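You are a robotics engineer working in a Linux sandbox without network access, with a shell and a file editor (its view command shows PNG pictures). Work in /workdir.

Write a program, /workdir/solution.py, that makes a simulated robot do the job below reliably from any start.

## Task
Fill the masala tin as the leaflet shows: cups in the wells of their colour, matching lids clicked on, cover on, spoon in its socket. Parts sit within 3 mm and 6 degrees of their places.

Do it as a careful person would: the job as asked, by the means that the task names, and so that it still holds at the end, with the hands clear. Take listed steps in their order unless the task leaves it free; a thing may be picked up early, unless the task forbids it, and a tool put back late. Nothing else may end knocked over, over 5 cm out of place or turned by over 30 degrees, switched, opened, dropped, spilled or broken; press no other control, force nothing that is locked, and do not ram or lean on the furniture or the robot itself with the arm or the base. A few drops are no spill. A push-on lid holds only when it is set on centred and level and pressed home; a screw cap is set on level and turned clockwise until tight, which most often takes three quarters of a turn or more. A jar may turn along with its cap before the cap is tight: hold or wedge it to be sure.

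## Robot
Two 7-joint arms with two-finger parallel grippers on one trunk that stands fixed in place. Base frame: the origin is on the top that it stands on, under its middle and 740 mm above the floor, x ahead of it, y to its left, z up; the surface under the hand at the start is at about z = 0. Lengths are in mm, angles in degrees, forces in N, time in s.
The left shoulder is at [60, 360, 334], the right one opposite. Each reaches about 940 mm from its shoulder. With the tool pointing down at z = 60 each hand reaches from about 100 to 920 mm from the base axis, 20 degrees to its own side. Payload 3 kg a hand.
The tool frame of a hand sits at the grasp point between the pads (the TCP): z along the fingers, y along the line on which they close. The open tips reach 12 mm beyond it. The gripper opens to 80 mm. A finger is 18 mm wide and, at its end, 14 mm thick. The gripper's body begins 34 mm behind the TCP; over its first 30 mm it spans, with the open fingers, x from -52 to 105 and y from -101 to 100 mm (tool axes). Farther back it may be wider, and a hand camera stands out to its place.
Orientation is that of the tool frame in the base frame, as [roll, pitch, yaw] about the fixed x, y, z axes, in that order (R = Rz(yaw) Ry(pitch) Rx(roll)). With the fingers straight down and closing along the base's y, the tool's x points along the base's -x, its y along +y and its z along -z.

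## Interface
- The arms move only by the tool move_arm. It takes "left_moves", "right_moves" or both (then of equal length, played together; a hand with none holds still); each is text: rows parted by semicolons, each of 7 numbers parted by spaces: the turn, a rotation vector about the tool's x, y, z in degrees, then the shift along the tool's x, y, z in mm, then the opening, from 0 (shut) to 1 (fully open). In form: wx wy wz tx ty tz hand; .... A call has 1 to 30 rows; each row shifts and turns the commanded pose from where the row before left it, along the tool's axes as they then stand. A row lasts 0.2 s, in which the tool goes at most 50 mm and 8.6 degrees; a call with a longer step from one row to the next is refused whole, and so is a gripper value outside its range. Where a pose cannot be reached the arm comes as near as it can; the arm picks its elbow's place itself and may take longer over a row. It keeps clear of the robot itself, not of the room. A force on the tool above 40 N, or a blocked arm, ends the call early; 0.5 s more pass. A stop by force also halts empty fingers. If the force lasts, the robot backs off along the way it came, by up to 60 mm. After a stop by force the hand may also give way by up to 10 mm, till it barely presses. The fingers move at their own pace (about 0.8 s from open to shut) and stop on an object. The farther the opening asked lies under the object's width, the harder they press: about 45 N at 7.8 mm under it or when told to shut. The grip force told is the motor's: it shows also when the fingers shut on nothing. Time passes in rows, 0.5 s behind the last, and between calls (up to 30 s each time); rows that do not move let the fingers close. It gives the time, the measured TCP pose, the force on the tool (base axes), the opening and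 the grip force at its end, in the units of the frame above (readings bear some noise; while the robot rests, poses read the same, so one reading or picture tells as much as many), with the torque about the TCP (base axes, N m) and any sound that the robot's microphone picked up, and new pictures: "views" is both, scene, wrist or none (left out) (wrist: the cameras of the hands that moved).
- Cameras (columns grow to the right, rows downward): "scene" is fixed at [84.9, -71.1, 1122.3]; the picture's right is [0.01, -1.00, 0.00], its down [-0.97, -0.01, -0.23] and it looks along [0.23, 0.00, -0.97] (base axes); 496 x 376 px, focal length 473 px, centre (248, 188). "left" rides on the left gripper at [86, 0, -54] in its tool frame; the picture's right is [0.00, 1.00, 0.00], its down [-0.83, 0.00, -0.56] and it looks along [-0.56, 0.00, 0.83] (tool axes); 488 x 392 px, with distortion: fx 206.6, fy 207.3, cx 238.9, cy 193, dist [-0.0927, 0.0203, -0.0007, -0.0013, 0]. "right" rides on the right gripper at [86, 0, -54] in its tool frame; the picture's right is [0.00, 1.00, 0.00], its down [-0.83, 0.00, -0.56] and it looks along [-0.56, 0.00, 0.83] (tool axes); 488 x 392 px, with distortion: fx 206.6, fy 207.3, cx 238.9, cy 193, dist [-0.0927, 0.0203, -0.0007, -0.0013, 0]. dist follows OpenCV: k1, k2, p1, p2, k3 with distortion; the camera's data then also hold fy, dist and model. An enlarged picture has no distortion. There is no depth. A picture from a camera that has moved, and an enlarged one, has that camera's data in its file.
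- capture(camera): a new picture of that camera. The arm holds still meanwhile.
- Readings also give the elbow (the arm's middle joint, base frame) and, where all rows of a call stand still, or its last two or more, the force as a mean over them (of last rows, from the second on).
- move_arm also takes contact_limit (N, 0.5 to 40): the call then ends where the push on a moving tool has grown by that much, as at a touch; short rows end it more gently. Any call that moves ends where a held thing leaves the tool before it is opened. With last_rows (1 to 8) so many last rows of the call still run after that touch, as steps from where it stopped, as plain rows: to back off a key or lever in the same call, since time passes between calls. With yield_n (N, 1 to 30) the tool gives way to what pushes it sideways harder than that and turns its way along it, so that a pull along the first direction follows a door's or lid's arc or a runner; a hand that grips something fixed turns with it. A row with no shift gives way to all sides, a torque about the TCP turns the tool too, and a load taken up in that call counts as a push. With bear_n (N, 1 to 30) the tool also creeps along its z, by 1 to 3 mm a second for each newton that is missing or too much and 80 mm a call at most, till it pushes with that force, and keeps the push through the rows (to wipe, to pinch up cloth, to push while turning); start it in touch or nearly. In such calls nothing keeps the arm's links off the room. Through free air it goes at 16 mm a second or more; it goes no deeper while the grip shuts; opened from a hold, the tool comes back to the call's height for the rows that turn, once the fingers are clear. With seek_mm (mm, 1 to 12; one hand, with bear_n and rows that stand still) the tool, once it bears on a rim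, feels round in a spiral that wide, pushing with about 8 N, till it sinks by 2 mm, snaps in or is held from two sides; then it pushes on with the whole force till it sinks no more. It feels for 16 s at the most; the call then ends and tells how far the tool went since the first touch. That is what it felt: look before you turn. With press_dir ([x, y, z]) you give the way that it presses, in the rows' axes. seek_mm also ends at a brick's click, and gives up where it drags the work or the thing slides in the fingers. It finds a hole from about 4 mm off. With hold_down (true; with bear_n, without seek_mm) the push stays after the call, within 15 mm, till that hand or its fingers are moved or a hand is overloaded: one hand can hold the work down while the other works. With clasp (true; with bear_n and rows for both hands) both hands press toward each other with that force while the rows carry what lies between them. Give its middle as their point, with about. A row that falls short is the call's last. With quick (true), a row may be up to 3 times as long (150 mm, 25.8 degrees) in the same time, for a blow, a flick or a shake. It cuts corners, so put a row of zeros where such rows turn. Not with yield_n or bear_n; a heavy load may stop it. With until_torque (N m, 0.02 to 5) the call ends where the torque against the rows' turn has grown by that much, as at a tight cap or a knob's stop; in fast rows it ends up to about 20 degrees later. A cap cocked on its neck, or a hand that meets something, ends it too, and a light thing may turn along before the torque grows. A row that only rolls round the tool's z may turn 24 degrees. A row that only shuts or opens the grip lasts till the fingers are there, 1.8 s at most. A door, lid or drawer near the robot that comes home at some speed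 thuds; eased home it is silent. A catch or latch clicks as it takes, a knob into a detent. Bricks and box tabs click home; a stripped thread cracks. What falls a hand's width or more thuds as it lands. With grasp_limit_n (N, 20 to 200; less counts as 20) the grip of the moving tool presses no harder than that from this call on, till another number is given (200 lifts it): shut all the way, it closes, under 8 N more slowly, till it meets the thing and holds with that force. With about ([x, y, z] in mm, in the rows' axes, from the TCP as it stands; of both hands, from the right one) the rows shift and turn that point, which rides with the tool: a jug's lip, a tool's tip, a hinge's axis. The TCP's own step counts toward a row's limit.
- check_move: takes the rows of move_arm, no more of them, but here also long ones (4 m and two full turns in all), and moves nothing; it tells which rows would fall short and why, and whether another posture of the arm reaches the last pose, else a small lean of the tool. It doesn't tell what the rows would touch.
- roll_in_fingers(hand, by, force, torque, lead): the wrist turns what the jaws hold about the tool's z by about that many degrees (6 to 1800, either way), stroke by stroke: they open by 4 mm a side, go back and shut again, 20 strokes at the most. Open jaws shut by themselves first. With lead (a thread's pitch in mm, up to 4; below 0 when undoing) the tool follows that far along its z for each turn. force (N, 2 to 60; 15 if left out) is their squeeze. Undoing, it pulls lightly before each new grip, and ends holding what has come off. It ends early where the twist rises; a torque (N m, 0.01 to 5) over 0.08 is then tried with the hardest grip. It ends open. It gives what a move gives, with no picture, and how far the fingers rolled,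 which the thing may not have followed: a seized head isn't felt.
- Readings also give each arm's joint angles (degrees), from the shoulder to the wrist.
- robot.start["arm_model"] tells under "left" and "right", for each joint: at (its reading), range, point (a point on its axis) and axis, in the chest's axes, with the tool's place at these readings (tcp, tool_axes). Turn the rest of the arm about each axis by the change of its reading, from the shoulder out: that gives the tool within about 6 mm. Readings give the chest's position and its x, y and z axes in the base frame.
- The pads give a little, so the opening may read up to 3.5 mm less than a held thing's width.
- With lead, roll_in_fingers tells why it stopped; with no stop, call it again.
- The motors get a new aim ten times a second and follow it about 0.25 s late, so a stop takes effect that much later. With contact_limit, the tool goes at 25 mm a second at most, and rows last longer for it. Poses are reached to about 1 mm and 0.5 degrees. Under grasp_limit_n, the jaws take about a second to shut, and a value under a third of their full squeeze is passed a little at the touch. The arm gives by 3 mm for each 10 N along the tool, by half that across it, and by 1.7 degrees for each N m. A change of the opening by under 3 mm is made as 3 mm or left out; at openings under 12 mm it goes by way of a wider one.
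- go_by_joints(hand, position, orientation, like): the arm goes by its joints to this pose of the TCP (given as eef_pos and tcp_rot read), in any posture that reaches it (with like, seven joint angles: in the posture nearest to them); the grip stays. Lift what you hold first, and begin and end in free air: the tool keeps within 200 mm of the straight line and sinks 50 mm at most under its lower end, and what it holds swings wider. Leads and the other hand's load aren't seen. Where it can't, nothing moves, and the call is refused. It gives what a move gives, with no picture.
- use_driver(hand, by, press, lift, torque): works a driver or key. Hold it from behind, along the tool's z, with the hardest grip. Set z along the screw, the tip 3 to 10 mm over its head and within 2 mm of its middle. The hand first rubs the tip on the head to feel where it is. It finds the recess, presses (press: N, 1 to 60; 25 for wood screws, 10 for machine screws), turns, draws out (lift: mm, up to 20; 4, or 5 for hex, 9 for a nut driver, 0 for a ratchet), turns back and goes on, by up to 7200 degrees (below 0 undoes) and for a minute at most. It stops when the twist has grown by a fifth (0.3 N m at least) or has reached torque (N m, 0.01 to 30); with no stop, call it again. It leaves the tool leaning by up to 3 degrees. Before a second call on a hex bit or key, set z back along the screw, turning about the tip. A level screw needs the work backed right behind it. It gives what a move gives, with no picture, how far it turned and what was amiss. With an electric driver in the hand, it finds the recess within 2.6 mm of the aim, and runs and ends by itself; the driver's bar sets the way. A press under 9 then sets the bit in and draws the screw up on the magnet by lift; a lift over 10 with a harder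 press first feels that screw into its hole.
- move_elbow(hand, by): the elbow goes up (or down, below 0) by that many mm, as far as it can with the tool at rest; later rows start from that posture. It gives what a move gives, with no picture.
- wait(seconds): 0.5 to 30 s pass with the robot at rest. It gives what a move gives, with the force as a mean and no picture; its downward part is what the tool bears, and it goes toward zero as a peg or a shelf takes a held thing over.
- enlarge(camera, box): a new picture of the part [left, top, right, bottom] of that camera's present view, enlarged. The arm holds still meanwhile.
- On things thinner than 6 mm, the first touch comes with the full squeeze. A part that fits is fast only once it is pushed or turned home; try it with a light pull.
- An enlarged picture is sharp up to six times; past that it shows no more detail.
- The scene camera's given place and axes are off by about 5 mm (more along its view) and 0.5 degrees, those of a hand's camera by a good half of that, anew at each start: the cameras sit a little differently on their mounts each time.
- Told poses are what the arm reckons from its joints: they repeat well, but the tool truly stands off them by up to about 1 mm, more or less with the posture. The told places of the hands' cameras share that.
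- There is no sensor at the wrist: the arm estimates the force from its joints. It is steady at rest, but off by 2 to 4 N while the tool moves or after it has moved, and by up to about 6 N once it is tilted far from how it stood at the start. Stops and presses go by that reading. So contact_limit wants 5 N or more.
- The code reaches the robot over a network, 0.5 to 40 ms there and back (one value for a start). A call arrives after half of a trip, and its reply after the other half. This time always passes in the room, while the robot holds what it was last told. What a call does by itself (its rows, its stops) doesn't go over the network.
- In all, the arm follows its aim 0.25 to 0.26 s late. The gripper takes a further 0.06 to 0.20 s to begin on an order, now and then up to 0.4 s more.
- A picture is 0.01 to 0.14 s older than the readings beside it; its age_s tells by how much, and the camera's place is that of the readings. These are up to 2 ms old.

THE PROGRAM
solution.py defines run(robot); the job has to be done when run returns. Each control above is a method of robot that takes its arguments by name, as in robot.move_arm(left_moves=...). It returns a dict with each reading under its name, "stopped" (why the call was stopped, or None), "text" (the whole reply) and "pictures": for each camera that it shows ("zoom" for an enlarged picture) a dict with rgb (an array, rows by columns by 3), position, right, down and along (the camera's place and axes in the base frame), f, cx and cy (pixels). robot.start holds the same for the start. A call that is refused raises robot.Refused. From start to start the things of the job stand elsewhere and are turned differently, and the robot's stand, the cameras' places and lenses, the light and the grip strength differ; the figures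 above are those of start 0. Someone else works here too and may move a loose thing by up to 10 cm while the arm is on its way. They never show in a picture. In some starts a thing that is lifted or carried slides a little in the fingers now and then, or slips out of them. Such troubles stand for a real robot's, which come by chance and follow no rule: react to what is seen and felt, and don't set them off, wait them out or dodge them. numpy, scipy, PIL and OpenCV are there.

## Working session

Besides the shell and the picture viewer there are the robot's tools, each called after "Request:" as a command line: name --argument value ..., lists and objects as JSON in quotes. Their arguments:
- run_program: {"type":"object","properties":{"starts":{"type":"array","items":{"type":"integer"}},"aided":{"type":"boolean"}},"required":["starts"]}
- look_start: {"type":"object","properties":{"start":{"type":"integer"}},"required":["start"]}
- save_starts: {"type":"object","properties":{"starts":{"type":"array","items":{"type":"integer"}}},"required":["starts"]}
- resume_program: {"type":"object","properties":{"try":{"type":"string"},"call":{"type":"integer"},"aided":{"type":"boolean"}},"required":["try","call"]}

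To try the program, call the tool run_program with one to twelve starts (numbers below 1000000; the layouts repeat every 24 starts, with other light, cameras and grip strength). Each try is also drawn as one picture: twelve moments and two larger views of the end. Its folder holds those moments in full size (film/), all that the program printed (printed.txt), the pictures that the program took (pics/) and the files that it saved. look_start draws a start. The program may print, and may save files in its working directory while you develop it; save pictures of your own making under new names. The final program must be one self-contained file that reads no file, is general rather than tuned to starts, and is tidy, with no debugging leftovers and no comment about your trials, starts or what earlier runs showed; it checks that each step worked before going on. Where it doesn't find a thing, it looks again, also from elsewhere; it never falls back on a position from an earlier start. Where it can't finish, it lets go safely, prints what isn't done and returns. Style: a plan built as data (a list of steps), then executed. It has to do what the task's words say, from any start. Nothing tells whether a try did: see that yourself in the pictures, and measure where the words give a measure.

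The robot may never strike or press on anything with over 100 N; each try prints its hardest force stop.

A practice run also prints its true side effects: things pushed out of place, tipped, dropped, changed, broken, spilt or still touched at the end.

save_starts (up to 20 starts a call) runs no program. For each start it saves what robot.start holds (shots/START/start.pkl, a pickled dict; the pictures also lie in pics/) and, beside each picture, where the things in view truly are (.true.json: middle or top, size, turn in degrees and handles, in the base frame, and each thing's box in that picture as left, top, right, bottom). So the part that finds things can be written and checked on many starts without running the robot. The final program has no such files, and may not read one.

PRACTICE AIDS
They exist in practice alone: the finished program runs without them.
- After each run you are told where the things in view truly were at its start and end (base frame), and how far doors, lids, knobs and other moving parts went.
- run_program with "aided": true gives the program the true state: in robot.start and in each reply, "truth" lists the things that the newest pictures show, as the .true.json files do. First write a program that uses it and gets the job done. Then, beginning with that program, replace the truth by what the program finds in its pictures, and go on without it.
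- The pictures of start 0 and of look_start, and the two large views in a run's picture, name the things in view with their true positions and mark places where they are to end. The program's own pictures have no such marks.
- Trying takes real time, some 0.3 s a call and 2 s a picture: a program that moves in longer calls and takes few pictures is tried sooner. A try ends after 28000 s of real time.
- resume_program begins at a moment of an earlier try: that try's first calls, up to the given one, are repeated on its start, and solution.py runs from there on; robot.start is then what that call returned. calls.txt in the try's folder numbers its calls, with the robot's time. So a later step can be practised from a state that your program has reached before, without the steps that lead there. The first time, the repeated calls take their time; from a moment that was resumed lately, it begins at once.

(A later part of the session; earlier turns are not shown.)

```bash
cd /workdir; cat src/40_plan.py src/50_view.py
```

```text
# ------------------------------------------------------------------- planning

HOVER, LAST_LOOK = 76.0, 30.0        # a hand looks at a thing from this far before taking it
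PARK = np.array([340.0, 500.0, 600.0, 25.0, 0.0])
SHY = 10.0                           # the robot keeps its arms this much farther apart than from itself
MIRROR = {"left": np.array([1, 1, 1, 1, 1]), "right": np.array([1, -1, 1, -1, 1])}
ALL_ROUND = np.arange(0, 360, 15)
LEANS = (0, 15, -15, 30, -30, 45, 55)
SKEWS = np.array([0, 20, -20, 40, -40])      # taken this far askew, the spoon turns into line as the fingers shut
MEETING = np.array([450.0, -20.0, 200.0, 90.0, -45.0])      # where the spoon is held out to the left hand
BY_THE_BOWL = Hold(np.array([BOWL_MIDDLE, 0, 0]), 0, 90)


def backed(poses, distance, lowest=FREE_HEIGHT):
    """The poses drawn back along the fingers."""
    poses = poses - distance * np.concatenate([tool_axes(poses)[..., 2], np.zeros(poses.shape[:-1] + (2,))], -1)
    return raised(poses, np.maximum(lowest - poses[..., 2], 0))


@dataclass
class Transfer:
    """One way to take a thing and bring it somewhere."""
    arm: Arm
    hold: Hold
    heading: float                   # the heading that the thing counts as having when it is taken
    posture: np.ndarray              # from which the hand looks at it and goes down to it
    way: np.ndarray                  # the hand's poses: lifted, on the way, over the goal, at the goal
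    merit: float


class Planner:
    """Finds clear ways for one arm at a time, while the other is parked."""

    def __init__(self, arms, bench):
        self.arms, self.bench = arms, bench
        self.parked = {arm: arm.chain.postures((PARK * MIRROR[arm.side])[None], PLAIN_STYLES)[0][0] for arm in arms}
        stops = np.array([(x, y, 300, heading, 0) for x, y in ((380, -40), (400, 250), (400, 500), (290, 600))
                          for heading in range(0, 360, 60)], float)
        self.stops = {arm: arm.chain.postures(stops * MIRROR[arm.side], PLAIN_STYLES[:1])[0] for arm in arms}
        self.styles, self.margin = PLAIN_STYLES, BODY_MARGIN
        self.failed = []             # arms and grasp poses that came to nothing

    def other(self, arm):
        return next(other for other in self.arms if other is not arm)

    def room(self, arm, *without, parked=True):
        other = self.other(arm)
        spheres = other.chain.spheres((self.parked[other] if parked else other.joints)[None], FULL_OPENING)
        robot = np.vstack([POST_POLE, np.hstack(spheres)[0] + (0, 0, 0, SHY)])
        return Room(robot, self.bench.columns(*without, arm.held, other.held), self.bench.leaflet, self.margin)

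    def route(self, arm, goal):
        """Postures through which the empty hand gets to this one, by up to two stops."""
        chain, stops = arm.chain, self.stops[arm]
        for margin in (self.margin, -BODY_MARGIN):          # at a pinch, leave it to the robot to keep clear of itself
            room = replace(self.room(arm, parked=False), margin=margin)
            needed = min(0, chain.slack(np.array([arm.joints, goal]), room, arm.opening).min() - 2)
            if chain.swing(arm.joints, goal, room, arm.opening)[0] > needed:
                return [goal]
            firsts = np.flatnonzero(chain.swing(arm.joints, stops, room, arm.opening) > needed)
            lasts = np.flatnonzero(chain.swing(goal, stops, room, arm.opening) > needed)
            pairs = sorted(product(firsts, lasts), key=lambda pair: np.abs(
                np.diff([arm.joints, *stops[list(pair)], goal], axis=0)).max(1).sum() + 60 * (pair[0] != pair[1]))
            for first, last in pairs[:40]:
                if first == last or chain.swing(stops[first], stops[last], room, arm.opening)[0] > 0:
                    return [stops[i] for i in dict.fromkeys((first, last))] + [goal]
        raise Trouble(f"no clear way for the {arm.side} arm")

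    def is_clear(self, arm, way, thing, opening):
        """The hand can slide through these poses, by what is known now."""
        room = replace(self.room(arm, thing), margin=0)
        return arm.chain.sweep(arm.joints, np.array([[arm.pose, *way]]), room, opening)[1][0] > -5

    def outlook(self, arm, poses, parked=True):
        """The best clear posture at one of these poses, or None."""
        joints, which = arm.chain.postures(poses, PLAIN_STYLES)
        if not len(joints):
            return None
        slack = arm.chain.slack(joints, self.room(arm, parked=parked), FULL_OPENING)
        merit = np.where(slack > 0, np.minimum(slack, 12) - 0.5 * which - np.abs(joints[:, 2]) / 30, -np.inf)
        return joints[merit.argmax()] if slack.max() > 0 else None

    def grasps(self, arm, thing, hold, headings):
        """Clear ways down to the thing, the best first: headings, postures over it and at it, slack."""
        poses = hold.hand(thing.facing(headings))
        fresh = [not any(arm is tried and length((pose - bad)[:3]) < 20 and abs(wrap(pose[3] - bad[3])) < 25
                         and abs(pose[4] - bad[4]) < 5 for tried, bad in self.failed) for pose in poses]
        poses, headings = poses[fresh], np.asarray(headings)[fresh]
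        above, which = arm.chain.postures(backed(poses, HOVER), self.styles) if len(poses) else ([], [])
        if not len(which):
            return []
        room, opening = self.room(arm, thing), KINDS[thing.kind].opening
        at, slack = arm.chain.sweep(above, np.stack([backed(poses, HOVER), poses], 1)[which], room, opening)
        slack = np.minimum(slack, arm.chain.slack(above, room, opening))
        best = {which[i]: i for i in np.argsort(slack - np.abs(above[:, 2]) / 20) if slack[i] > 0}
        ease = np.abs(above[:, 6] - arm.chain.limits[6].mean()) / 25
        return [(headings[which[i]], above[i], at[i], slack[i]) for i in sorted(best.values(), key=lambda i: ease[i] - slack[i])]

    def carry(self, arm, thing, hold, joints, starts, goals):
        """For hands that hold the thing at the starts: the best way of each to one of the goals, and its merit."""
        kind, chain = KINDS[thing.kind], arm.chain
        room, load = self.room(arm, thing), hold.load(thing)
        ends = hold.hand(goals)
        postures, which = chain.postures(ends, self.styles)
        good = np.unique(which[chain.slack(postures, room, kind.width + LOOSE) > 0]) if len(which) else []
        ways, merits = np.zeros((len(starts), 4, 5)), np.full(len(starts), -np.inf)
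        if not len(good):
            return ways, merits
        # Each end at the heading that keeps the wrist within its turn, and for each start the least turns only.
        ends, goals = ends[good], goals[good]
        swing = bearing(ends[:, :2] - chain.base) - bearing(starts[:, None, :2] - chain.base)
        roll = (joints[:, 6, None] - chain.limits[6].mean()) * chain.sense
        turn = roll + wrap(swing) - wrap(roll + swing - (ends[:, 3] - starts[:, 3, None]))
        order = np.argsort(np.abs(turn), axis=1)
        order = order[:, np.unique(np.linspace(0, len(ends) - 1, 8).astype(int))]
        start, end = np.repeat(np.arange(len(starts)), order.shape[1]), order.ravel()
        last = ends[end]
        last[:, 3] = starts[start, 3] + turn[start, end]
        bottoms = np.array([hold.place(pose)[2] for pose in starts])
        for rank, (height, bend) in enumerate(product(kind.heights, (None, 0.0, 0.6))):
            lifted = raised(starts[start], np.maximum(height - bottoms[start], 0))
            over = raised(last, np.maximum(height - goals[end, 2], 0))
            between = (lifted + over) / 2
            if bend is not None:
                between = lifted + bend * (over - lifted)
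                between[:, 0] = np.maximum(between[:, 0], 370)
            way = np.stack([starts[start], lifted, between, over, last], 1)
            moved, rising = chain.sweep(joints[start], way[:, :2], room, kind.width)
            moved, passing = chain.sweep(moved, way[:, 1:4], room, kind.width, load)
            live = np.flatnonzero(np.minimum(rising, passing) > 0)
            if len(live):
                slack = chain.sweep(moved[live], way[live, 3:], room, kind.width + LOOSE)[1]
                slack = np.min([slack, rising[live], passing[live]], 0)
                for i, merit in zip(live, np.where(slack > 0, slack - np.abs(turn[start, end][live]) / 40 - rank, -np.inf)):
                    if merit > merits[start[i]]:
                        ways[start[i]], merits[start[i]] = way[i, 1:], merit
            if merits.max() > 8 - rank:
                break
        return ways, merits

    def transfer(self, thing, holds, goals, arms=None):
        """The best way to bring the thing to one of the goals, or None; earlier holds are preferred."""
        turns = SKEWS if thing.kind == "spoon" else ALL_ROUND[np.abs(thing.place[4] * unit(ALL_ROUND)[:, 1]) < 10]
        nearest = sorted(arms or self.arms, key=lambda arm: length(thing.place[:2] - arm.chain.base))
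        options = []
        for (rank, hold), arm in product(enumerate(holds), nearest):
            grasps = self.grasps(arm, thing, hold, thing.place[3] + turns)[:8]
            if grasps:
                heading, above, at, slack = map(np.array, zip(*grasps))
                ways, merits = self.carry(arm, thing, hold, at, hold.hand(thing.facing(heading)), goals)
                merits += 2 * np.minimum(slack, 15) - np.arange(len(slack)) / 2 - 3 * rank
                merits -= np.abs(heading - thing.place[3]) / 4 * (thing.kind == "spoon")
                options += [Transfer(arm, hold, heading[i], above[i], ways[i], merits[i])
                            for i in np.flatnonzero(np.isfinite(merits))]
            if any(option.merit > 33 - 3 * rank for option in options):
                break
        return max(options, key=lambda option: option.merit, default=None)

    def homeward(self, thing):
        """The best way to bring the thing straight to where it belongs (the spoon: to the other hand), or None."""
        home, holds = self.bench.home(thing), [Hold(np.array(KINDS[thing.kind].grip, float))]
        if thing.kind != "spoon":
            return self.transfer(thing, holds, turned(home, home[3] + ALL_ROUND))
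        options = []
        for taker in self.arms:
            meeting = MEETING * MIRROR[taker.side]
            transfer = self.transfer(thing, holds, meeting[None], [self.other(taker)])
            if transfer:
                pose = BY_THE_BOWL.hand(meeting)
                merit = self.carry(taker, thing, BY_THE_BOWL, self.outlook(taker, pose[None])[None], pose[None], home[None])[1][0]
                options += [replace(transfer, merit=min(transfer.merit, 30 + merit))] if np.isfinite(merit) else []
        return max(options, key=lambda option: option.merit, default=None)

    def onward(self, arm, goals):
        """A way on which the hand brings what it holds to one of these places."""
        ways, merits = self.carry(arm, arm.held, arm.hold, arm.joints[None], arm.pose[None], goals)
        if not np.isfinite(merits[0]):
            raise Trouble(f"no way on with the {arm.held.name}")
        return ways[0]

    def resting_places(self, thing, serves=lambda place: True):
        """Places that serve, at a few free spots on the table near the thing, some within each arm's reach."""
        leaflet, others = self.bench.leaflet, self.bench.columns(thing)
        grid = np.array(list(product(range(200, 620, 30), range(-540, 541, 30)))) + (0, leaflet.foot[1])
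        headings, free = ALL_ROUND[::3], np.inf
        for along, _, radius, _ in KINDS[thing.kind].columns:
            points = grid[:, None] + along * unit(headings)
            gaps = [(length(points[..., None, :] - others[:, :2]) - others[:, 3]).min(-1),
                    leaflet.gap(at_height(at_height(points, 0), 0)) - 30, TABLE_BESIDE - np.abs(points[..., 1] - leaflet.foot[1])]
            free = np.minimum(free, np.min(gaps, 0) - radius)
        reach = np.array([length(grid - arm.chain.base) for arm in self.arms])
        order = np.argsort(length(grid - thing.place[:2]) - 4 * np.minimum(free.max(1), 65))
        found, tried = [], []
        for handy in (reach < 660) & (reach.min(0) > 330) & (free.max(1) > 24):
            enough, most = len(found) + 2, len(tried) + 9
            for i in order[handy[order]]:
                if len(found) < enough and len(tried) < most and all(length(grid[i] - other) > 70 for other in tried):
                    tried.append(grid[i])
                    places = turned(np.r_[grid[i], HANDLE_RADIUS * (thing.kind == "spoon"), 0, 0], headings[free[i] > 24])
                    places = list(filter(serves, places)) if thing.kind == "spoon" else list(places) * serves(places[0])
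                    found += [places] if places else []
        return np.array(sum(found, [])).reshape(-1, 5)

    @contextmanager
    def supposing(self, **changes):
        """Plan with another bench, other styles or another margin for a while."""
        were = {name: getattr(self, name) for name in changes}
        vars(self).update(changes)
        try:
            yield
        finally:
            vars(self).update(were)

    def is_handy(self, thing):
        """It can be brought straight home from where it is, when its turn comes."""
        with self.supposing(bench=self.bench.finished() if thing.kind == "spoon" else self.bench):
            transfer = self.homeward(thing)
        return bool(transfer and (thing.kind != "spoon" or transfer.merit > 35))

    def aside(self, thing):
        """The best way to bring a thing that is awkward to take to a place where it is not, or None."""
        with self.supposing(bench=self.bench.without(thing)):
            goals = self.resting_places(thing, lambda place: self.is_handy(replace(thing, place=place)))
        grip = np.array(KINDS[thing.kind].grip, float)
        if thing.kind == "spoon":
            holds = [Hold(grip + (0, 0, abs(lean) / 30), turn, lean) for lean in (0, 15, 30) for turn in (0, 180)]
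        else:
            holds = [Hold(grip + (np.clip(lean / 5, -6, 6), 0, abs(lean) / 20), 0, lean) for lean in LEANS]
        for styles, margin in ((PLAIN_STYLES, BODY_MARGIN), (PLAIN_STYLES + ODD_STYLES, BODY_MARGIN - 10)):
            with self.supposing(styles=styles, margin=margin):
                transfer = self.transfer(thing, holds, goals) if len(goals) else None
            if transfer:
                return transfer
        return None

    def put_away(self, arm):
        """A way on which the hand brings what it holds to a free spot on the table."""
        thing = arm.held
        thing.place = arm.hold.place(arm.measured)
        goals = self.resting_places(thing)
        if arm.hold.lean > 60:                      # a spoon that is held by its bowl goes down handle first
            goals += (0, 0, 19, 0, -30)
        return self.onward(arm, goals)


# ------------------------------------------------------- pictures and outlines

CLEAR_EDGE = 0.05                    # a step in tone that stands out of the grain


class View:
    """One picture of a hand's camera: where points fall in it, what hides them, and its edges."""

    def __init__(self, picture, arm, spheres):
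        self.arm, self.spheres = arm, spheres
        self.size = np.array(picture["rgb"].shape[1::-1])
        self.told = np.array(picture["position"], float)
        self.axes = np.array([picture["right"], picture["down"], picture["along"]], float)
        self.focal = np.array([picture["f"], picture.get("fy", picture["f"])])
        self.centre = np.array([picture["cx"], picture["cy"]]) - 0.5
        self.lens = picture.get("dist", np.zeros(5))
        # Tones are logarithms of the colours, so that an edge is as strong in the shade as in the light.
        self.tone = np.log(cv2.GaussianBlur(picture["rgb"].astype(np.float32), (0, 0), 0.7) + 18)
        self.cast, self.tensors = np.zeros(3), {}

    @property
    def eye(self):
        return self.told + self.arm.mount @ self.axes

    def project(self, points):
        """Pixels of points; those that the lens doesn't take in fall far outside the picture."""
        local = (points - self.eye) @ self.axes.T
        depth = np.maximum(local[..., 2], 1e-3)
        x, y = local[..., 0] / depth, local[..., 1] / depth
        k1, k2, p1, p2, _ = self.lens
        r2 = x * x + y * y
        gain = 1 + r2 * (k1 + k2 * r2)
        pixels = np.stack([x * gain + 2 * p1 * x * y + p2 * (r2 + 2 * x * x),
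                           y * gain + 2 * p2 * x * y + p1 * (r2 + 2 * y * y)], -1) * self.focal + self.centre
        return np.where(r2[..., None] < 3.5, pixels, -1e3)

    def normals(self, points, tangents):
        """Pixels of an outline's points, and the outline's normals there."""
        pixels = self.project(points)
        along = self.project(points + 0.1 * tangents) - pixels
        return pixels, along[..., ::-1] * (1, -1) / (length(along)[..., None] + 1e-9)

    def scale(self, point):
        """Pixels to the mm at this point."""
        return self.focal[0] / length(point - self.eye)

    def sees(self, points, tubes=(), leaflet=None):
        """Which points lie in the picture, hidden neither by the robot nor by tubes (x, y, bore, radius, bottom, top)."""
        pixels, rays = self.project(points), self.eye - points
        clear = np.all((pixels > 2) & (pixels < self.size - 3), -1)
        towards = self.eye - self.spheres[:, :3]
        share = np.clip(rays @ towards.T / (rays * rays).sum(-1)[..., None], 0, 1)
        missed = (towards * towards).sum(1) - share * (2 * rays @ towards.T - share * (rays * rays).sum(-1)[..., None])
        clear &= np.all(missed > self.spheres[:, 3] ** 2, -1)
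        for x, y, bore, radius, bottom, top in tubes:
            low, high = (np.clip((z - points[..., 2]) / rays[..., 2], 0, 1)[..., None] for z in (bottom + 0.5, top - 0.5))
            first, last = (points[..., :2] - (x, y) + share * rays[..., :2] for share in (low, high))
            span = last - first
            nearest = first + span * np.clip(-(first * span).sum(-1) / ((span * span).sum(-1) + 1e-9), 0, 1)[..., None]
            clear &= ((low == high)[..., 0] | (length(nearest) > radius - 0.7)
                      | (np.maximum(length(first), length(last)) < bore + 0.7))
        if leaflet is not None:
            for share in np.linspace(0, 0.7, 15):
                clear &= leaflet.gap(at_height(points + share * rays, 0)) > 8
        return clear

    def edginess(self, pixels, normals, blur):
        """How clearly an edge runs across these normals, from -1 (it runs along them) to 1."""
        if blur not in self.tensors:
            self.tensors[blur] = edge_field(self.tone, blur)
        field = sample(self.tensors[blur], pixels)
        return field[..., 0] * (normals[..., 0] ** 2 - normals[..., 1] ** 2) + field[..., 1] * 2 * normals.prod(-1)

    def nearest_edges(self, pixels, normals, reach):
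        """How many pixels along each normal the likeliest edge lies, and how much to make of it."""
        steps = np.arange(-int(2 * reach) - 2, int(2 * reach) + 3) / 2
        profiles = sample(self.tone, pixels[:, None] + steps[:, None] * normals[:, None])
        slopes, steps = length(profiles[:, 4:] - profiles[:, :-4]), steps[2:-2]
        peaks = np.zeros_like(slopes)
        peaks[:, 1:-1] = slopes[:, 1:-1] * (slopes[:, 1:-1] >= np.maximum(slopes[:, 2:], slopes[:, :-2]))
        peaks = peaks ** 2 / (peaks ** 2 + (3 * CLEAR_EDGE) ** 2) * (1 - (steps / (reach + 0.5)) ** 2) ** 2
        return steps[peaks.argmax(1)], peaks.max(1)

    def tones(self, points, tubes=(), leaflet=None):
        """The tones at those of the points that it sees."""
        points = points[self.sees(points, tubes, leaflet)]
        return sample(self.tone, self.project(points)) if len(points) else np.zeros((0, 3))

    def balance(self, tubes, leaflet):
        """Take the camera's cast and exposure out of the tones, by what the bare table looks like."""
        table = at_height(np.array(list(product(range(100, 600, 15), range(-600, 600, 15)))), 0)
        tones = self.tones(table[length(table - self.eye) < 2.5 * self.eye[2]], tubes, leaflet)
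        self.cast = np.median(tones if len(tones) > 20 else self.tone.reshape(-1, 3), 0)
        self.tone -= self.cast


def sample(image, pixels):
    flat = pixels.reshape(-1, pixels.shape[-2], 2).astype(np.float32)
    return cv2.remap(image, flat, None, cv2.INTER_LINEAR, borderMode=cv2.BORDER_REPLICATE).reshape(*pixels.shape[:-1], -1)


def edge_field(tone, blur):
    """Edges as vectors at twice their normal's angle: near 1 long where they are clear, near 0 in grain."""
    smooth = cv2.GaussianBlur(tone, (0, 0), blur)
    gx, gy = (cv2.Sobel(smooth, -1, *order, scale=blur / 8) for order in ((1, 0), (0, 1)))
    xx, yy, xy = (gx * gx).sum(-1), (gy * gy).sum(-1), (gx * gy).sum(-1)
    return np.dstack([xx - yy, 2 * xy]) / (xx + yy + CLEAR_EDGE ** 2)[..., None]


def circle(radius, z, centre=(0, 0), spacing=3.0):
    """Points (with their tangents beside them) round a level circle."""
    angles = np.linspace(0, 360, max(12, int(2 * np.pi * radius / spacing)), endpoint=False)
    return np.hstack([at_height(radius * unit(angles) + centre, z), at_height(unit(angles + 90), 0)])


def line(first, last, spacing=3.0):
    first, last = np.array(first, float), np.array(last, float)
    points = np.linspace(first, last, int(length(last - first) / spacing) + 2)
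    return np.hstack([points, np.broadcast_to((last - first) / length(last - first), points.shape)])


def flanks(radius, first, last, eye):
    """The two edges of a rod between these points, as seen from the eye."""
    first, last = np.array(first, float), np.array(last, float)
    axis = (last - first) / length(last - first)
    towards = eye - first - (eye - first) @ axis * axis
    if length(towards) < 1.3 * radius:
        return np.zeros((0, 6))
    near, towards = radius / length(towards), towards / length(towards)
    offsets = [radius * (near * towards + side * np.sqrt(1 - near ** 2) * np.cross(axis, towards)) for side in (-1, 1)]
    return np.vstack([line(first + offset, last + offset) for offset in offsets])


def halves(radius, z, eye, centre=(0, 0), spacing=3.0):
    """The part of a level circle that faces the eye, and the part that faces away."""
    points = circle(radius, z, centre, spacing)
    near = ((eye[:2] - points[:, :2]) * (points[:, :2] - centre)).sum(1) > 0
    return points[near], points[~near]


def outline_of(kind, eye):
    """The edges of a kind of thing that show from an eye at this point, both in the thing's axes."""
    if kind == "cup":
        parts = [circle(CUP_LIP, CUP_HEIGHT), circle(CUP_LIP - 1.5, CUP_HEIGHT - 1.3, spacing=5),
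                 flanks(CUP_RADIUS, (0, 0, 3), (0, 0, CUP_HEIGHT - 3), eye), halves(CUP_RADIUS - 0.2, 0.3, eye)[0]]
    elif kind == "lid":
        top = circle(LID_RADIUS, LID_TOP)
        parts = [top[top[:, :2] @ unit(bearing(eye)) > -0.88 * LID_RADIUS], halves(LID_RADIUS - 0.2, LID_PLUG, eye, spacing=2)[0],
                 halves(LID_KNOB, LID_HEIGHT - 0.2, eye, spacing=2)[1], halves(LID_KNOB, LID_HEIGHT - 1.5, eye, spacing=2)[0]]
    elif kind == "cover":
        parts = [circle(COVER_WINDOW, COVER_TOP + 0.2, spacing=6), circle(COVER_RADIUS - 1.2, COVER_TOP - 0.3, spacing=6),
                 halves(COVER_KNOB - 0.5, COVER_HEIGHT - 0.5, eye)[1]]
    elif kind == "spoon":
        bowl = circle(1, 0, spacing=0.25) * (BOWL_LENGTH / 2, BOWL_WIDTH / 2, 1, BOWL_LENGTH, BOWL_WIDTH, 1)
        bowl[:, 3:] /= length(bowl[:, 3:])[:, None]
        parts = [flanks(np.interp(along + 5, *TAPER), (along, 0, 0), (along + 9, 0, 0), eye) for along in range(-38, 23, 12)]
        end = circle(HANDLE_RADIUS - 0.3, HANDLE_END + 0.3, spacing=2)[:, [2, 0, 1, 5, 3, 4]]
        parts += [end[end[:, 1:3] @ unit(bearing(eye[1:])) * np.sign(eye[0] - HANDLE_END) > 1.5],
                  bowl[bowl[:, 0] > -0.45 * BOWL_LENGTH] + (BOWL_MIDDLE, 0, BOWL_RIM, 0, 0, 0)]
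    elif kind == "socket":
        parts = [circle(radius, SOCKET_TOP, (SOCKET_ARM, 0), 2) for radius in (SOCKET_RADIUS, SOCKET_BORE)]
    elif kind == "closed tin":
        parts = [outline_of("tin", eye), outline_of("cover", eye - (0, 0, TIN_LEDGE)) + (0, 0, TIN_LEDGE, 0, 0, 0)]
    else:
        parts = [outline_of("socket", eye)] + [circle(radius, RIM_TOP, spacing=6) for radius in (RIM_RADIUS, RIM_BORE)]
        parts += [circle(WELL_RADIUS, WELL_TOP, centre, 4) for centre in WELLS]
        parts += [halves(LABEL_RADIUS, WELL_FLOOR + 0.5, eye, centre, 4)[1] for centre in WELLS]
    return np.vstack(parts)


def patches_of(thing, eye):
    """Patches (points in the thing's axes) whose colour tells the thing, each with the tone that it should have."""
    if thing.kind == "lid":
        return [(np.vstack([ring(radius, LID_TOP, 16) for radius in (15, 20)]), PAINTS[thing.spice][0])]
    if thing.kind == "cup":
        wall = np.vstack([ring(CUP_RADIUS, z, 24) for z in (14, 22, 30, 36)])
        facing = (wall[:, :2] * (eye - wall)[:, :2]).sum(1) > 0.2 * CUP_RADIUS * length(eye - wall)
        return list(zip((wall[facing], np.vstack([ring(radius, CUP_HEIGHT, 10) for radius in (5, 11)])), PAINTS[thing.spice][1:]))
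    if thing.kind == "spoon":
        return [(line((-35, y, z), (25, y, z))[:, :3], tone) for y, z, tone in ((0, 4, WOOD), (-20, -6, 0), (20, -6, 0))]
    return []


def tone_gap(seen, expected):
    """How unlike two tones are; light and shade count for little."""
    gap = np.asarray(seen) - expected
    return length(gap - 0.7 * gap.mean(-1, keepdims=True))


def placed(outline, places):
    """An outline's points and tangents in the base frame, for a place or a batch of places."""
    axes = np.swapaxes(thing_axes(places), -1, -2)
    return outline[:, :3] @ axes + places[..., None, :3], outline[:, 3:] @ axes


class Sight:
    """The edges of a thing at about this place that some views should show, and their fit to the pictures."""

    def __init__(self, views, kind, place, tubes=(), leaflet=None):
        self.place, self.parts, self.share = np.array(place, float), [], 0.0
        self.hiding = tubes, leaflet
        for view in views:
            outline = outline_of(kind, (view.eye - place[:3]) @ thing_axes(place))
            points = placed(outline, place)[0]
            shown = view.sees(points, tubes, leaflet)
            self.share = max(self.share, shown.mean())
            if shown.sum() > 8:
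                self.parts.append((view, outline[shown], view.scale(points[shown].mean(0))))
        self.lever = np.r_[1, 1, 1, 2 * [np.radians(np.sqrt((outline[:, :3] ** 2).sum(1).mean()))]]

    def match(self, places, step=0.0):
        """How well the edges lie on the pictures' at these places (which are step mm apart), up to 1."""
        total, count = np.zeros(places.shape[:-1]), 0
        for view, outline, scale in self.parts:
            blur = 2 ** (np.round(2 * np.log2(max(1, 0.6 * step * scale))) / 2)
            outline = outline[::1 + len(outline) // 90] if step else outline
            total += view.edginess(*view.normals(*placed(outline, places)), blur).sum(-1)
            count += len(outline)
        return total / max(count, 1)

    @property
    def score(self):
        return float(self.match(self.place))

    def misfit(self, thing):
        """How far the colours here are from the thing's."""
        axes, gaps = thing_axes(self.place), []
        for patch in zip(*[patches_of(thing, (view.eye - self.place[:3]) @ axes) for view, _, _ in self.parts]):
            tones = np.vstack([view.tones(self.place[:3] + points @ axes.T, *self.hiding)
                               for (view, _, _), (points, _) in zip(self.parts, patch)])
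            if len(tones) > 4:
                gaps.append(tone_gap(np.median(tones, 0), patch[0][1]))
        return max(gaps, default=1.0 if thing.spice else 0.0)

    def search(self, span):
        """Go to the best place within this span of each of its five numbers, from coarse to fine."""
        span = np.array(span, float)
        extents = (2 * span * self.lever)[span > 0]
        step = max(1.5, (extents.prod() / 2500) ** (1 / len(extents)))
        counts = 2 * np.ceil(span * self.lever / step).astype(int) + 1
        places = self.place + np.array(list(product(*map(np.linspace, -span, span, counts))))
        around = np.array(list(product(*[(-1, 0, 1) if free else (0,) for free in span]))) / self.lever
        while True:
            places = places[np.argsort(-self.match(places, step))[:600 // len(around) // 4 + 4]]
            if step <= 1.5:
                self.place = places[0]
                return self
            step /= 2
            places = (places[:, None] + step * around).reshape(-1, 5)

    def refine(self, spread):
        """Pull the edges onto those near them; spread tells how far each number of the place may be off."""
        guess, spread = self.place, np.array(spread, float)
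        for reach in (2.2, 1.6, 1.2, 0.9, 0.7, 0.6):
            stiffness, pull = np.eye(5), (guess - self.place) / (spread + 1e-9)
            for view, outline, scale in self.parts:
                pixels, normals = view.normals(*placed(outline, self.place))
                offsets, weights = view.nearest_edges(pixels, normals, max(reach * scale, 1.5))
                nudged = view.project(placed(outline, self.place + 0.05 * np.eye(5))[0])
                rates = ((nudged - pixels) * normals).sum(-1).T / (0.05 * scale) * spread
                weighted = rates.T * weights * min(scale, 2.5) ** 2 / 2
                stiffness, pull = stiffness + weighted @ rates, pull + weighted @ offsets / scale
            self.place = self.place + np.linalg.solve(stiffness, pull) * spread
        return self
```

```bash
cd /workdir; cat src/55_chart.py src/60_eyes.py
```

```text
# ------------------------------------------------------ the table from above

CELL = 2.0
CHART = np.stack(np.meshgrid(np.arange(-60, 740, CELL), np.arange(-700, 700, CELL), indexing="ij"), -1)
STEEPEST = 1.9                       # how far out a camera is heeded, for each mm of its height


def stamp(points, values):
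    """A kernel with these values at these points (mm from its middle)."""
    reach = int(np.abs(points).max() / CELL) + 3
    kernel = np.zeros((2 * reach + 1, 2 * reach + 1), np.float32)
    np.add.at(kernel, tuple(np.rint(points / CELL).astype(int).T + reach), values)
    return cv2.GaussianBlur(kernel, (0, 0), 0.5)


def correlate(image, points, values):
    return cv2.filter2D(image, -1, stamp(points, values), borderType=cv2.BORDER_CONSTANT)


def likeness(image, points, values):
    """How closely the image follows these values at these points from each cell, up to 1."""
    values = (values - values.mean()) / values.std()
    mean, square, common = (correlate(*pair) / len(points) for pair in (
        (image, points, 1), (image ** 2, points, 1), (image, points, values)))
    return common / np.sqrt(np.maximum(square - mean ** 2, 0) + 0.015 ** 2)


class Chart:
    """What some views show together on level planes; an edge that lies in a plane falls on the same cells in all."""

    def __init__(self, views, tubes=(), leaflet=None):
        self.views, self.tubes, self.leaflet = views, tubes, leaflet
        self.levels = {}

    def layers(self, z):
        """For each view, its tones on this plane and where it sees the plane."""
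        coarse = at_height(CHART[2::5, 2::5], z)
        for view in self.views:
            seen = length(coarse[..., :2] - view.eye[:2]) < STEEPEST * (view.eye[2] - z)
            seen[seen] = view.sees(coarse[seen], self.tubes, self.leaflet)
            seen = cv2.resize(seen.astype(np.float32), None, fx=5, fy=5) > 0.7
            pixels = np.zeros(CHART.shape, np.float32)
            near = maximum_filter(seen, 9)
            pixels[near] = view.project(at_height(CHART[near], z))
            yield sample(view.tone, pixels), seen

    def level(self, z):
        """The views' mean edge field on this plane, and where any of them sees it."""
        if z not in self.levels:
            total, count = np.zeros(CHART.shape, np.float32), np.zeros(CHART.shape[:2], np.float32)
            for tones, seen in self.layers(z):
                total += edge_field(tones, 1.0) * seen[..., None]
                count += seen
            self.levels[z] = total / np.maximum(count, 1)[..., None], np.minimum(count, 1)
        return self.levels[z]

    def bareness(self):
        """1 where some view shows the bare table's colour, -1 where none does, 0 where none looks."""
        bare = np.full(CHART.shape[:2], -1, np.float32)
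        for tones, seen in self.layers(0):
            tinge = length(tones - tones.mean(-1, keepdims=True))
            bare = np.where(seen, np.maximum(bare, np.exp(-(tinge / 0.15) ** 2)), bare)
        return np.where(bare < 0, 0, 2 * bare - 1).astype(np.float32)

    def warmth(self, z):
        """How much redder and less blue each cell is than those round it; wood stands out of the table by that."""
        total, count = np.zeros((2, *CHART.shape[:2]), np.float32)
        for tones, seen in self.layers(z):
            warmth, seen = tones[..., 0] - tones[..., 2], seen.astype(np.float32)
            round_it = cv2.blur(warmth * seen, (41, 41)) / (cv2.blur(seen, (41, 41)) + 1e-6)
            total += np.clip(warmth - round_it, -0.2, 0.2) * seen
            count += seen
        return total / np.maximum(count, 1)

    def scores(self, edges, heading):
        """How well level edges match when they are laid at each cell."""
        points, tangents = placed(edges, np.array([0, 0, 0, heading, 0.0]))
        total = seen = 0
        for z in np.unique(edges[:, 2]):
            field, shown = self.level(z)
            at = points[edges[:, 2] == z, :2]
            angles = 2 * (bearing(tangents[edges[:, 2] == z]) + 90)
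            total += correlate(field[..., 1], at, unit(angles)[:, 1]) - correlate(field[..., 0], at, unit(angles)[:, 0])
            seen += correlate(shown, at, 1)
        return total / np.maximum(seen, 0.7 * len(edges))


def peaks(scores, headings, least, most):
    """The places at which scores(heading) is highest, the best first."""
    best, facing = np.zeros((2, *CHART.shape[:2]))
    for heading in headings:
        score = scores(heading)
        facing[score > best] = heading
        best = np.maximum(best, score)
    cells = map(tuple, np.argwhere((best == maximum_filter(best, 13)) & (best > least)))
    return [np.r_[CHART[cell], 0, facing[cell], 0] for cell in sorted(cells, key=lambda cell: -best[cell])[:most]]


# ------------------------------------------------------------- finding things

# Level edges by which each kind of thing is first picked out on a chart.
MARKS = {
    "tin": np.vstack([circle((RIM_RADIUS + RIM_BORE) / 2, RIM_TOP, spacing=1), circle(WELL_RADIUS, WELL_TOP, spacing=0.5)]),
    "cover": np.vstack([circle(radius, COVER_TOP, spacing=1) for radius in (COVER_WINDOW, COVER_RADIUS - 1)]),
    "cup": circle(CUP_LIP, CUP_HEIGHT, spacing=1),
    "lid": np.vstack([circle(LID_RADIUS, LID_TOP - 2, spacing=1), circle(LID_KNOB, LID_HEIGHT, spacing=1)]),
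}
MARKS["closed tin"] = MARKS["cover"] + (0, 0, TIN_LEDGE, 0, 0, 0)
# The spoon is picked out by its shape: a patch of points round it, and which of them lie on it.
SPOON_PATCH = np.array(list(product(np.arange(HANDLE_END - 13, BOWL_END + 13, CELL), np.arange(-21, 22, CELL))))
SPOON_SHAPE = 1.0 * ((np.abs(SPOON_PATCH[:, 1]) < np.interp(SPOON_PATCH[:, 0], *TAPER, left=0, right=0))
                     | (length((SPOON_PATCH - (BOWL_MIDDLE, 0)) / (BOWL_LENGTH, BOWL_WIDTH)) < 0.5))
SURE, DOUBTFUL, WRONG_COLOUR = 0.45, 0.35, 0.36      # for a Sight's score and misfit


class Eyes:
    """Takes pictures with the hands' cameras, and keeps the bench up to date from them."""

    def __init__(self, arms, bench):
        self.arms, self.bench = arms, bench

    def look(self, arm, box=None):
        reply = arm.call("capture", camera=arm.side) if box is None else arm.call("enlarge", camera=arm.side, box=box)
        picture = reply["pictures"][arm.side if box is None else "zoom"]
        pads = [(x, side * (arm.width / 2 + y), z, 6) for side, x, y, z in product((-1, 1), (-5, 5), (6, 13), (7.5, 0, -7))]
        hand = np.vstack([hand_spheres(arm.width), pads])
        hand[:, :3] = hand[:, :3] @ arm.axes.T + arm.measured[:3]
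        spheres = [POST_FOOT, POST_POLE, hand]
        for each in self.arms:
            links, grip = each.chain.spheres(each.joints[None], each.width)
            spheres += [links[0]] if each is arm else [links[0], grip[0]]
        spheres = np.vstack(spheres)
        view = View(picture, arm, spheres[length(spheres[:, :3] - picture["position"]) > spheres[:, 3] + 15])
        for each in self.arms:
            if each.held:
                each.held.place = each.hold.place(each.measured)
        if box is None:
            view.balance(self.bench.tubes(), None)
        return view

    def look_closely(self, arm, point, zoom=2.2):
        """A picture, and an enlarged one about this point."""
        wide = self.look(arm)
        half = wide.size / (2 * zoom)
        middle = np.clip(wide.project(point), half, wide.size - half)
        close = self.look(arm, [int(edge) for edge in np.r_[middle - half, middle + half]])
        close.tone -= wide.cast
        return [wide, close]

    def shape(self, thing):
        return "closed tin" if thing.kind == "tin" and self.bench.things["cover"].home else thing.kind

    def sight(self, views, thing, place=None, shape=None):
        place = thing.place if place is None else place
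        bench = self.bench.with_tin(place) if thing.kind == "tin" else self.bench
        return Sight(views, shape or self.shape(thing), place, bench.tubes(bench.things[thing.name]), bench.leaflet)

    def find_leaflet(self, views):
        """It hides a strip of the table as wide as itself."""
        bare, half = Chart(views).bareness(), LEAFLET_WIDTH / 2
        points = np.array(list(product(np.arange(-half - 29, half + 30, CELL), np.arange(-59, 30, CELL))))
        hidden = (np.abs(points[:, 0]) < half) & (points[:, 1] < 0)
        weights = np.where(hidden, -0.5 / hidden.sum(), 0.5 / (~hidden).sum())
        found = peaks(lambda heading: correlate(bare, points @ [unit(heading), unit(heading + 90)], weights),
                      np.arange(60, 120, 1.5), 0.5, 1)
        if not found:
            raise Trouble("the leaflet wasn't seen")
        self.bench.leaflet = Leaflet(found[0][:2], found[0][3], half + 8)

    def candidates(self, views, thing, most, z=0):
        """Sights of what may be a thing of this kind standing at this height, away from the known things."""
        chart, spoon = Chart(views, self.bench.tubes(thing), self.bench.leaflet), thing.kind == "spoon"
        if spoon:
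            warmth = chart.warmth(z + HANDLE_RADIUS)
            places = peaks(lambda heading: likeness(warmth, SPOON_PATCH @ [unit(heading), unit(heading + 90)], SPOON_SHAPE),
                           range(0, 360, 8), 0.6, most)
        else:
            places = peaks(lambda heading: chart.scores(MARKS[self.shape(thing)] + (0, 0, z, 0, 0, 0), heading),
                           (0 if thing.place is None else thing.place[3],), 0.25, most)
        for place in places:
            sight = self.sight(views, thing, raised(place, z + HANDLE_RADIUS * spoon))
            turn = {"spoon": 8, "tin": 30}.get(thing.kind, 0)
            sight = self.sight(views, thing, sight.search((7, 7, 0, turn, 0)).place).refine((5, 5, 0, turn, 0))
            if sight.share > 0.55 and sight.score > (DOUBTFUL if spoon else SURE) and self.is_free(thing, sight.place):
                yield sight

    def is_free(self, thing, place):
        """No thing that is known takes up this place."""
        x, y, _, radius, _ = np.array(Thing(thing.kind, place=place).columns()).T
        return not any(np.any(np.hypot(x - there[0], y - there[1]) < radius + there[3] - 12)
                       for other in self.bench.trusted(thing) for there in other.columns() if there[4] > place[2] + 8)

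    def find(self, views, kinds=("cover", "tin", "cup", "lid", "spoon")):
        """Give each lost thing that these views show its place; tells whether none is lost any more."""
        for kind in kinds:
            lost = [thing for thing in self.bench.lost() if thing.kind == kind]
            if not lost:
                continue
            sights = list(self.candidates(views, lost[0], len(lost) + 9))
            misfits = np.array([[sight.misfit(thing) for sight in sights] for thing in lost])
            for i, j in zip(*linear_sum_assignment(np.minimum(misfits, 0.6) - [sight.score for sight in sights])):
                if misfits[i, j] < WRONG_COLOUR:
                    self.bench.put(lost[i], sights[j].place)
        return not self.bench.lost()

    def calibrate(self, views):
        """Seen from several sides the tin has to stand in one place, which tells how the cameras are mounted."""
        tin = self.bench.tin
        sights = {view: self.sight([view], tin).search((9, 9, 9, 4, 0)).refine((10, 10, 10, 5, 0)) for view in views}
        good = [view for view in views if sights[view].score > DOUBTFUL]
        while len(good) >= 3:
            # The unknowns are each camera's shift, which is drawn toward zero, and the tin's x and y.
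            rates = np.vstack([np.hstack([-view.axes.T * (view.arm is arm) for arm in self.arms] + [np.eye(3, 2)]) for view in good])
            seen = np.hstack([sights[view].place[:3] for view in good])
            solution = np.linalg.lstsq(np.vstack([rates, 0.1 * np.eye(6, 8)]), np.r_[seen, np.zeros(6)], rcond=None)[0]
            errors = length((rates @ solution - seen).reshape(-1, 3))
            if errors.max() < 2.5:
                for arm, shift in zip(self.arms, solution[:6].reshape(2, 3)):
                    arm.mount = arm.mount + shift
                self.bench.put(tin, np.r_[solution[6:], 0, np.median([sights[view].place[3] for view in good]), 0])
                return
            del good[errors.argmax()]
        tin.lost = True
        raise Trouble("the tin isn't where it was")

    def find_socket(self, views):
        """The wells repeat every sixth of a turn; the socket tells which way the tin faces."""
        tin = self.bench.tin
        self.bench.put(tin, max(turned(tin.place, tin.place[3] + np.arange(0, 360, 60)),
                                key=lambda place: self.sight(views, tin, place, "socket").search((3, 3, 0, 0, 0)).score))

    def read_wells(self, views):
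        """Tell each spice's well by the colour of its label."""
        tin, label = self.bench.tin.place, np.vstack([ring(radius, WELL_FLOOR, 12) for radius in (8, 14)])
        tones = [np.median(np.vstack([view.tones(tin[:3] + (label + (*well, 0)) @ thing_axes(tin).T) for view in views]), 0)
                 for well in WELLS]
        gaps = [[tone_gap(tone, paints[0]) for tone in tones] for paints in PAINTS.values()]
        self.bench.wells = dict(zip(PAINTS, WELLS[linear_sum_assignment(gaps)[1]]))

    def confirm(self, views, thing, span=8):
        """Look for a thing about where it should be, and note its exact place; tells whether it is there."""
        turn = {"spoon": 8, "tin": 4}.get(thing.kind, 0)
        sight = self.sight(views, thing).search((span, span, 0, turn, 0)).refine((5, 5, 0, turn, 0))
        thing.lost = sight.score < (DOUBTFUL if turn else SURE) or sight.misfit(thing) > WRONG_COLOUR + 0.2
        if thing.kind == "spoon":
            reverse = sight.place + (*(BOWL_END + HANDLE_END) * unit(sight.place[3]), 0, 180, 0)
            thing.lost |= self.sight(views, thing, reverse).search((span, span, 0, turn, 0)).score > sight.score
        if not thing.lost:
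            self.bench.put(thing, sight.place)
        return not thing.lost

    def review(self, views, target):
        """Make sure of a thing that is to be taken, and of the loose things in plain view round it."""
        eye = views[0].eye
        for thing in self.bench.known(self.bench.tin):
            plain = (not thing.home and length((thing.place - target.place)[:2]) < 170
                     and length(thing.place[:2] - eye[:2]) < 1.2 * eye[2] and self.sight(views, thing).share > 0.85)
            if thing is target or plain:
                self.confirm(views, thing)
        if self.bench.lost():
            raise Trouble(f"not where it was: {', '.join(thing.name for thing in self.bench.lost())}")

    def in_hand(self, views, arm):
        """See how the thing sits in the fingers: as it was taken, unless it has clearly slid."""
        thing = arm.held
        taken = Sight(views, thing.kind, thing.place).search((3, 3, 0, 0, 0)).refine((2.5, 2.5, 0.7, 0, 0.7))
        slid = Sight(views, thing.kind, thing.place).search((10, 10, 10, 0, 16)).refine((3, 3, 3, 0, 5))
        sight = slid if slid.score > taken.score + 0.1 else taken
        if sight.score < DOUBTFUL - 0.1:
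            raise Trouble(f"the {thing.name} sits badly in the fingers")
        thing.place = sight.place
        arm.hold = Hold.between(thing.place, arm.measured)
```

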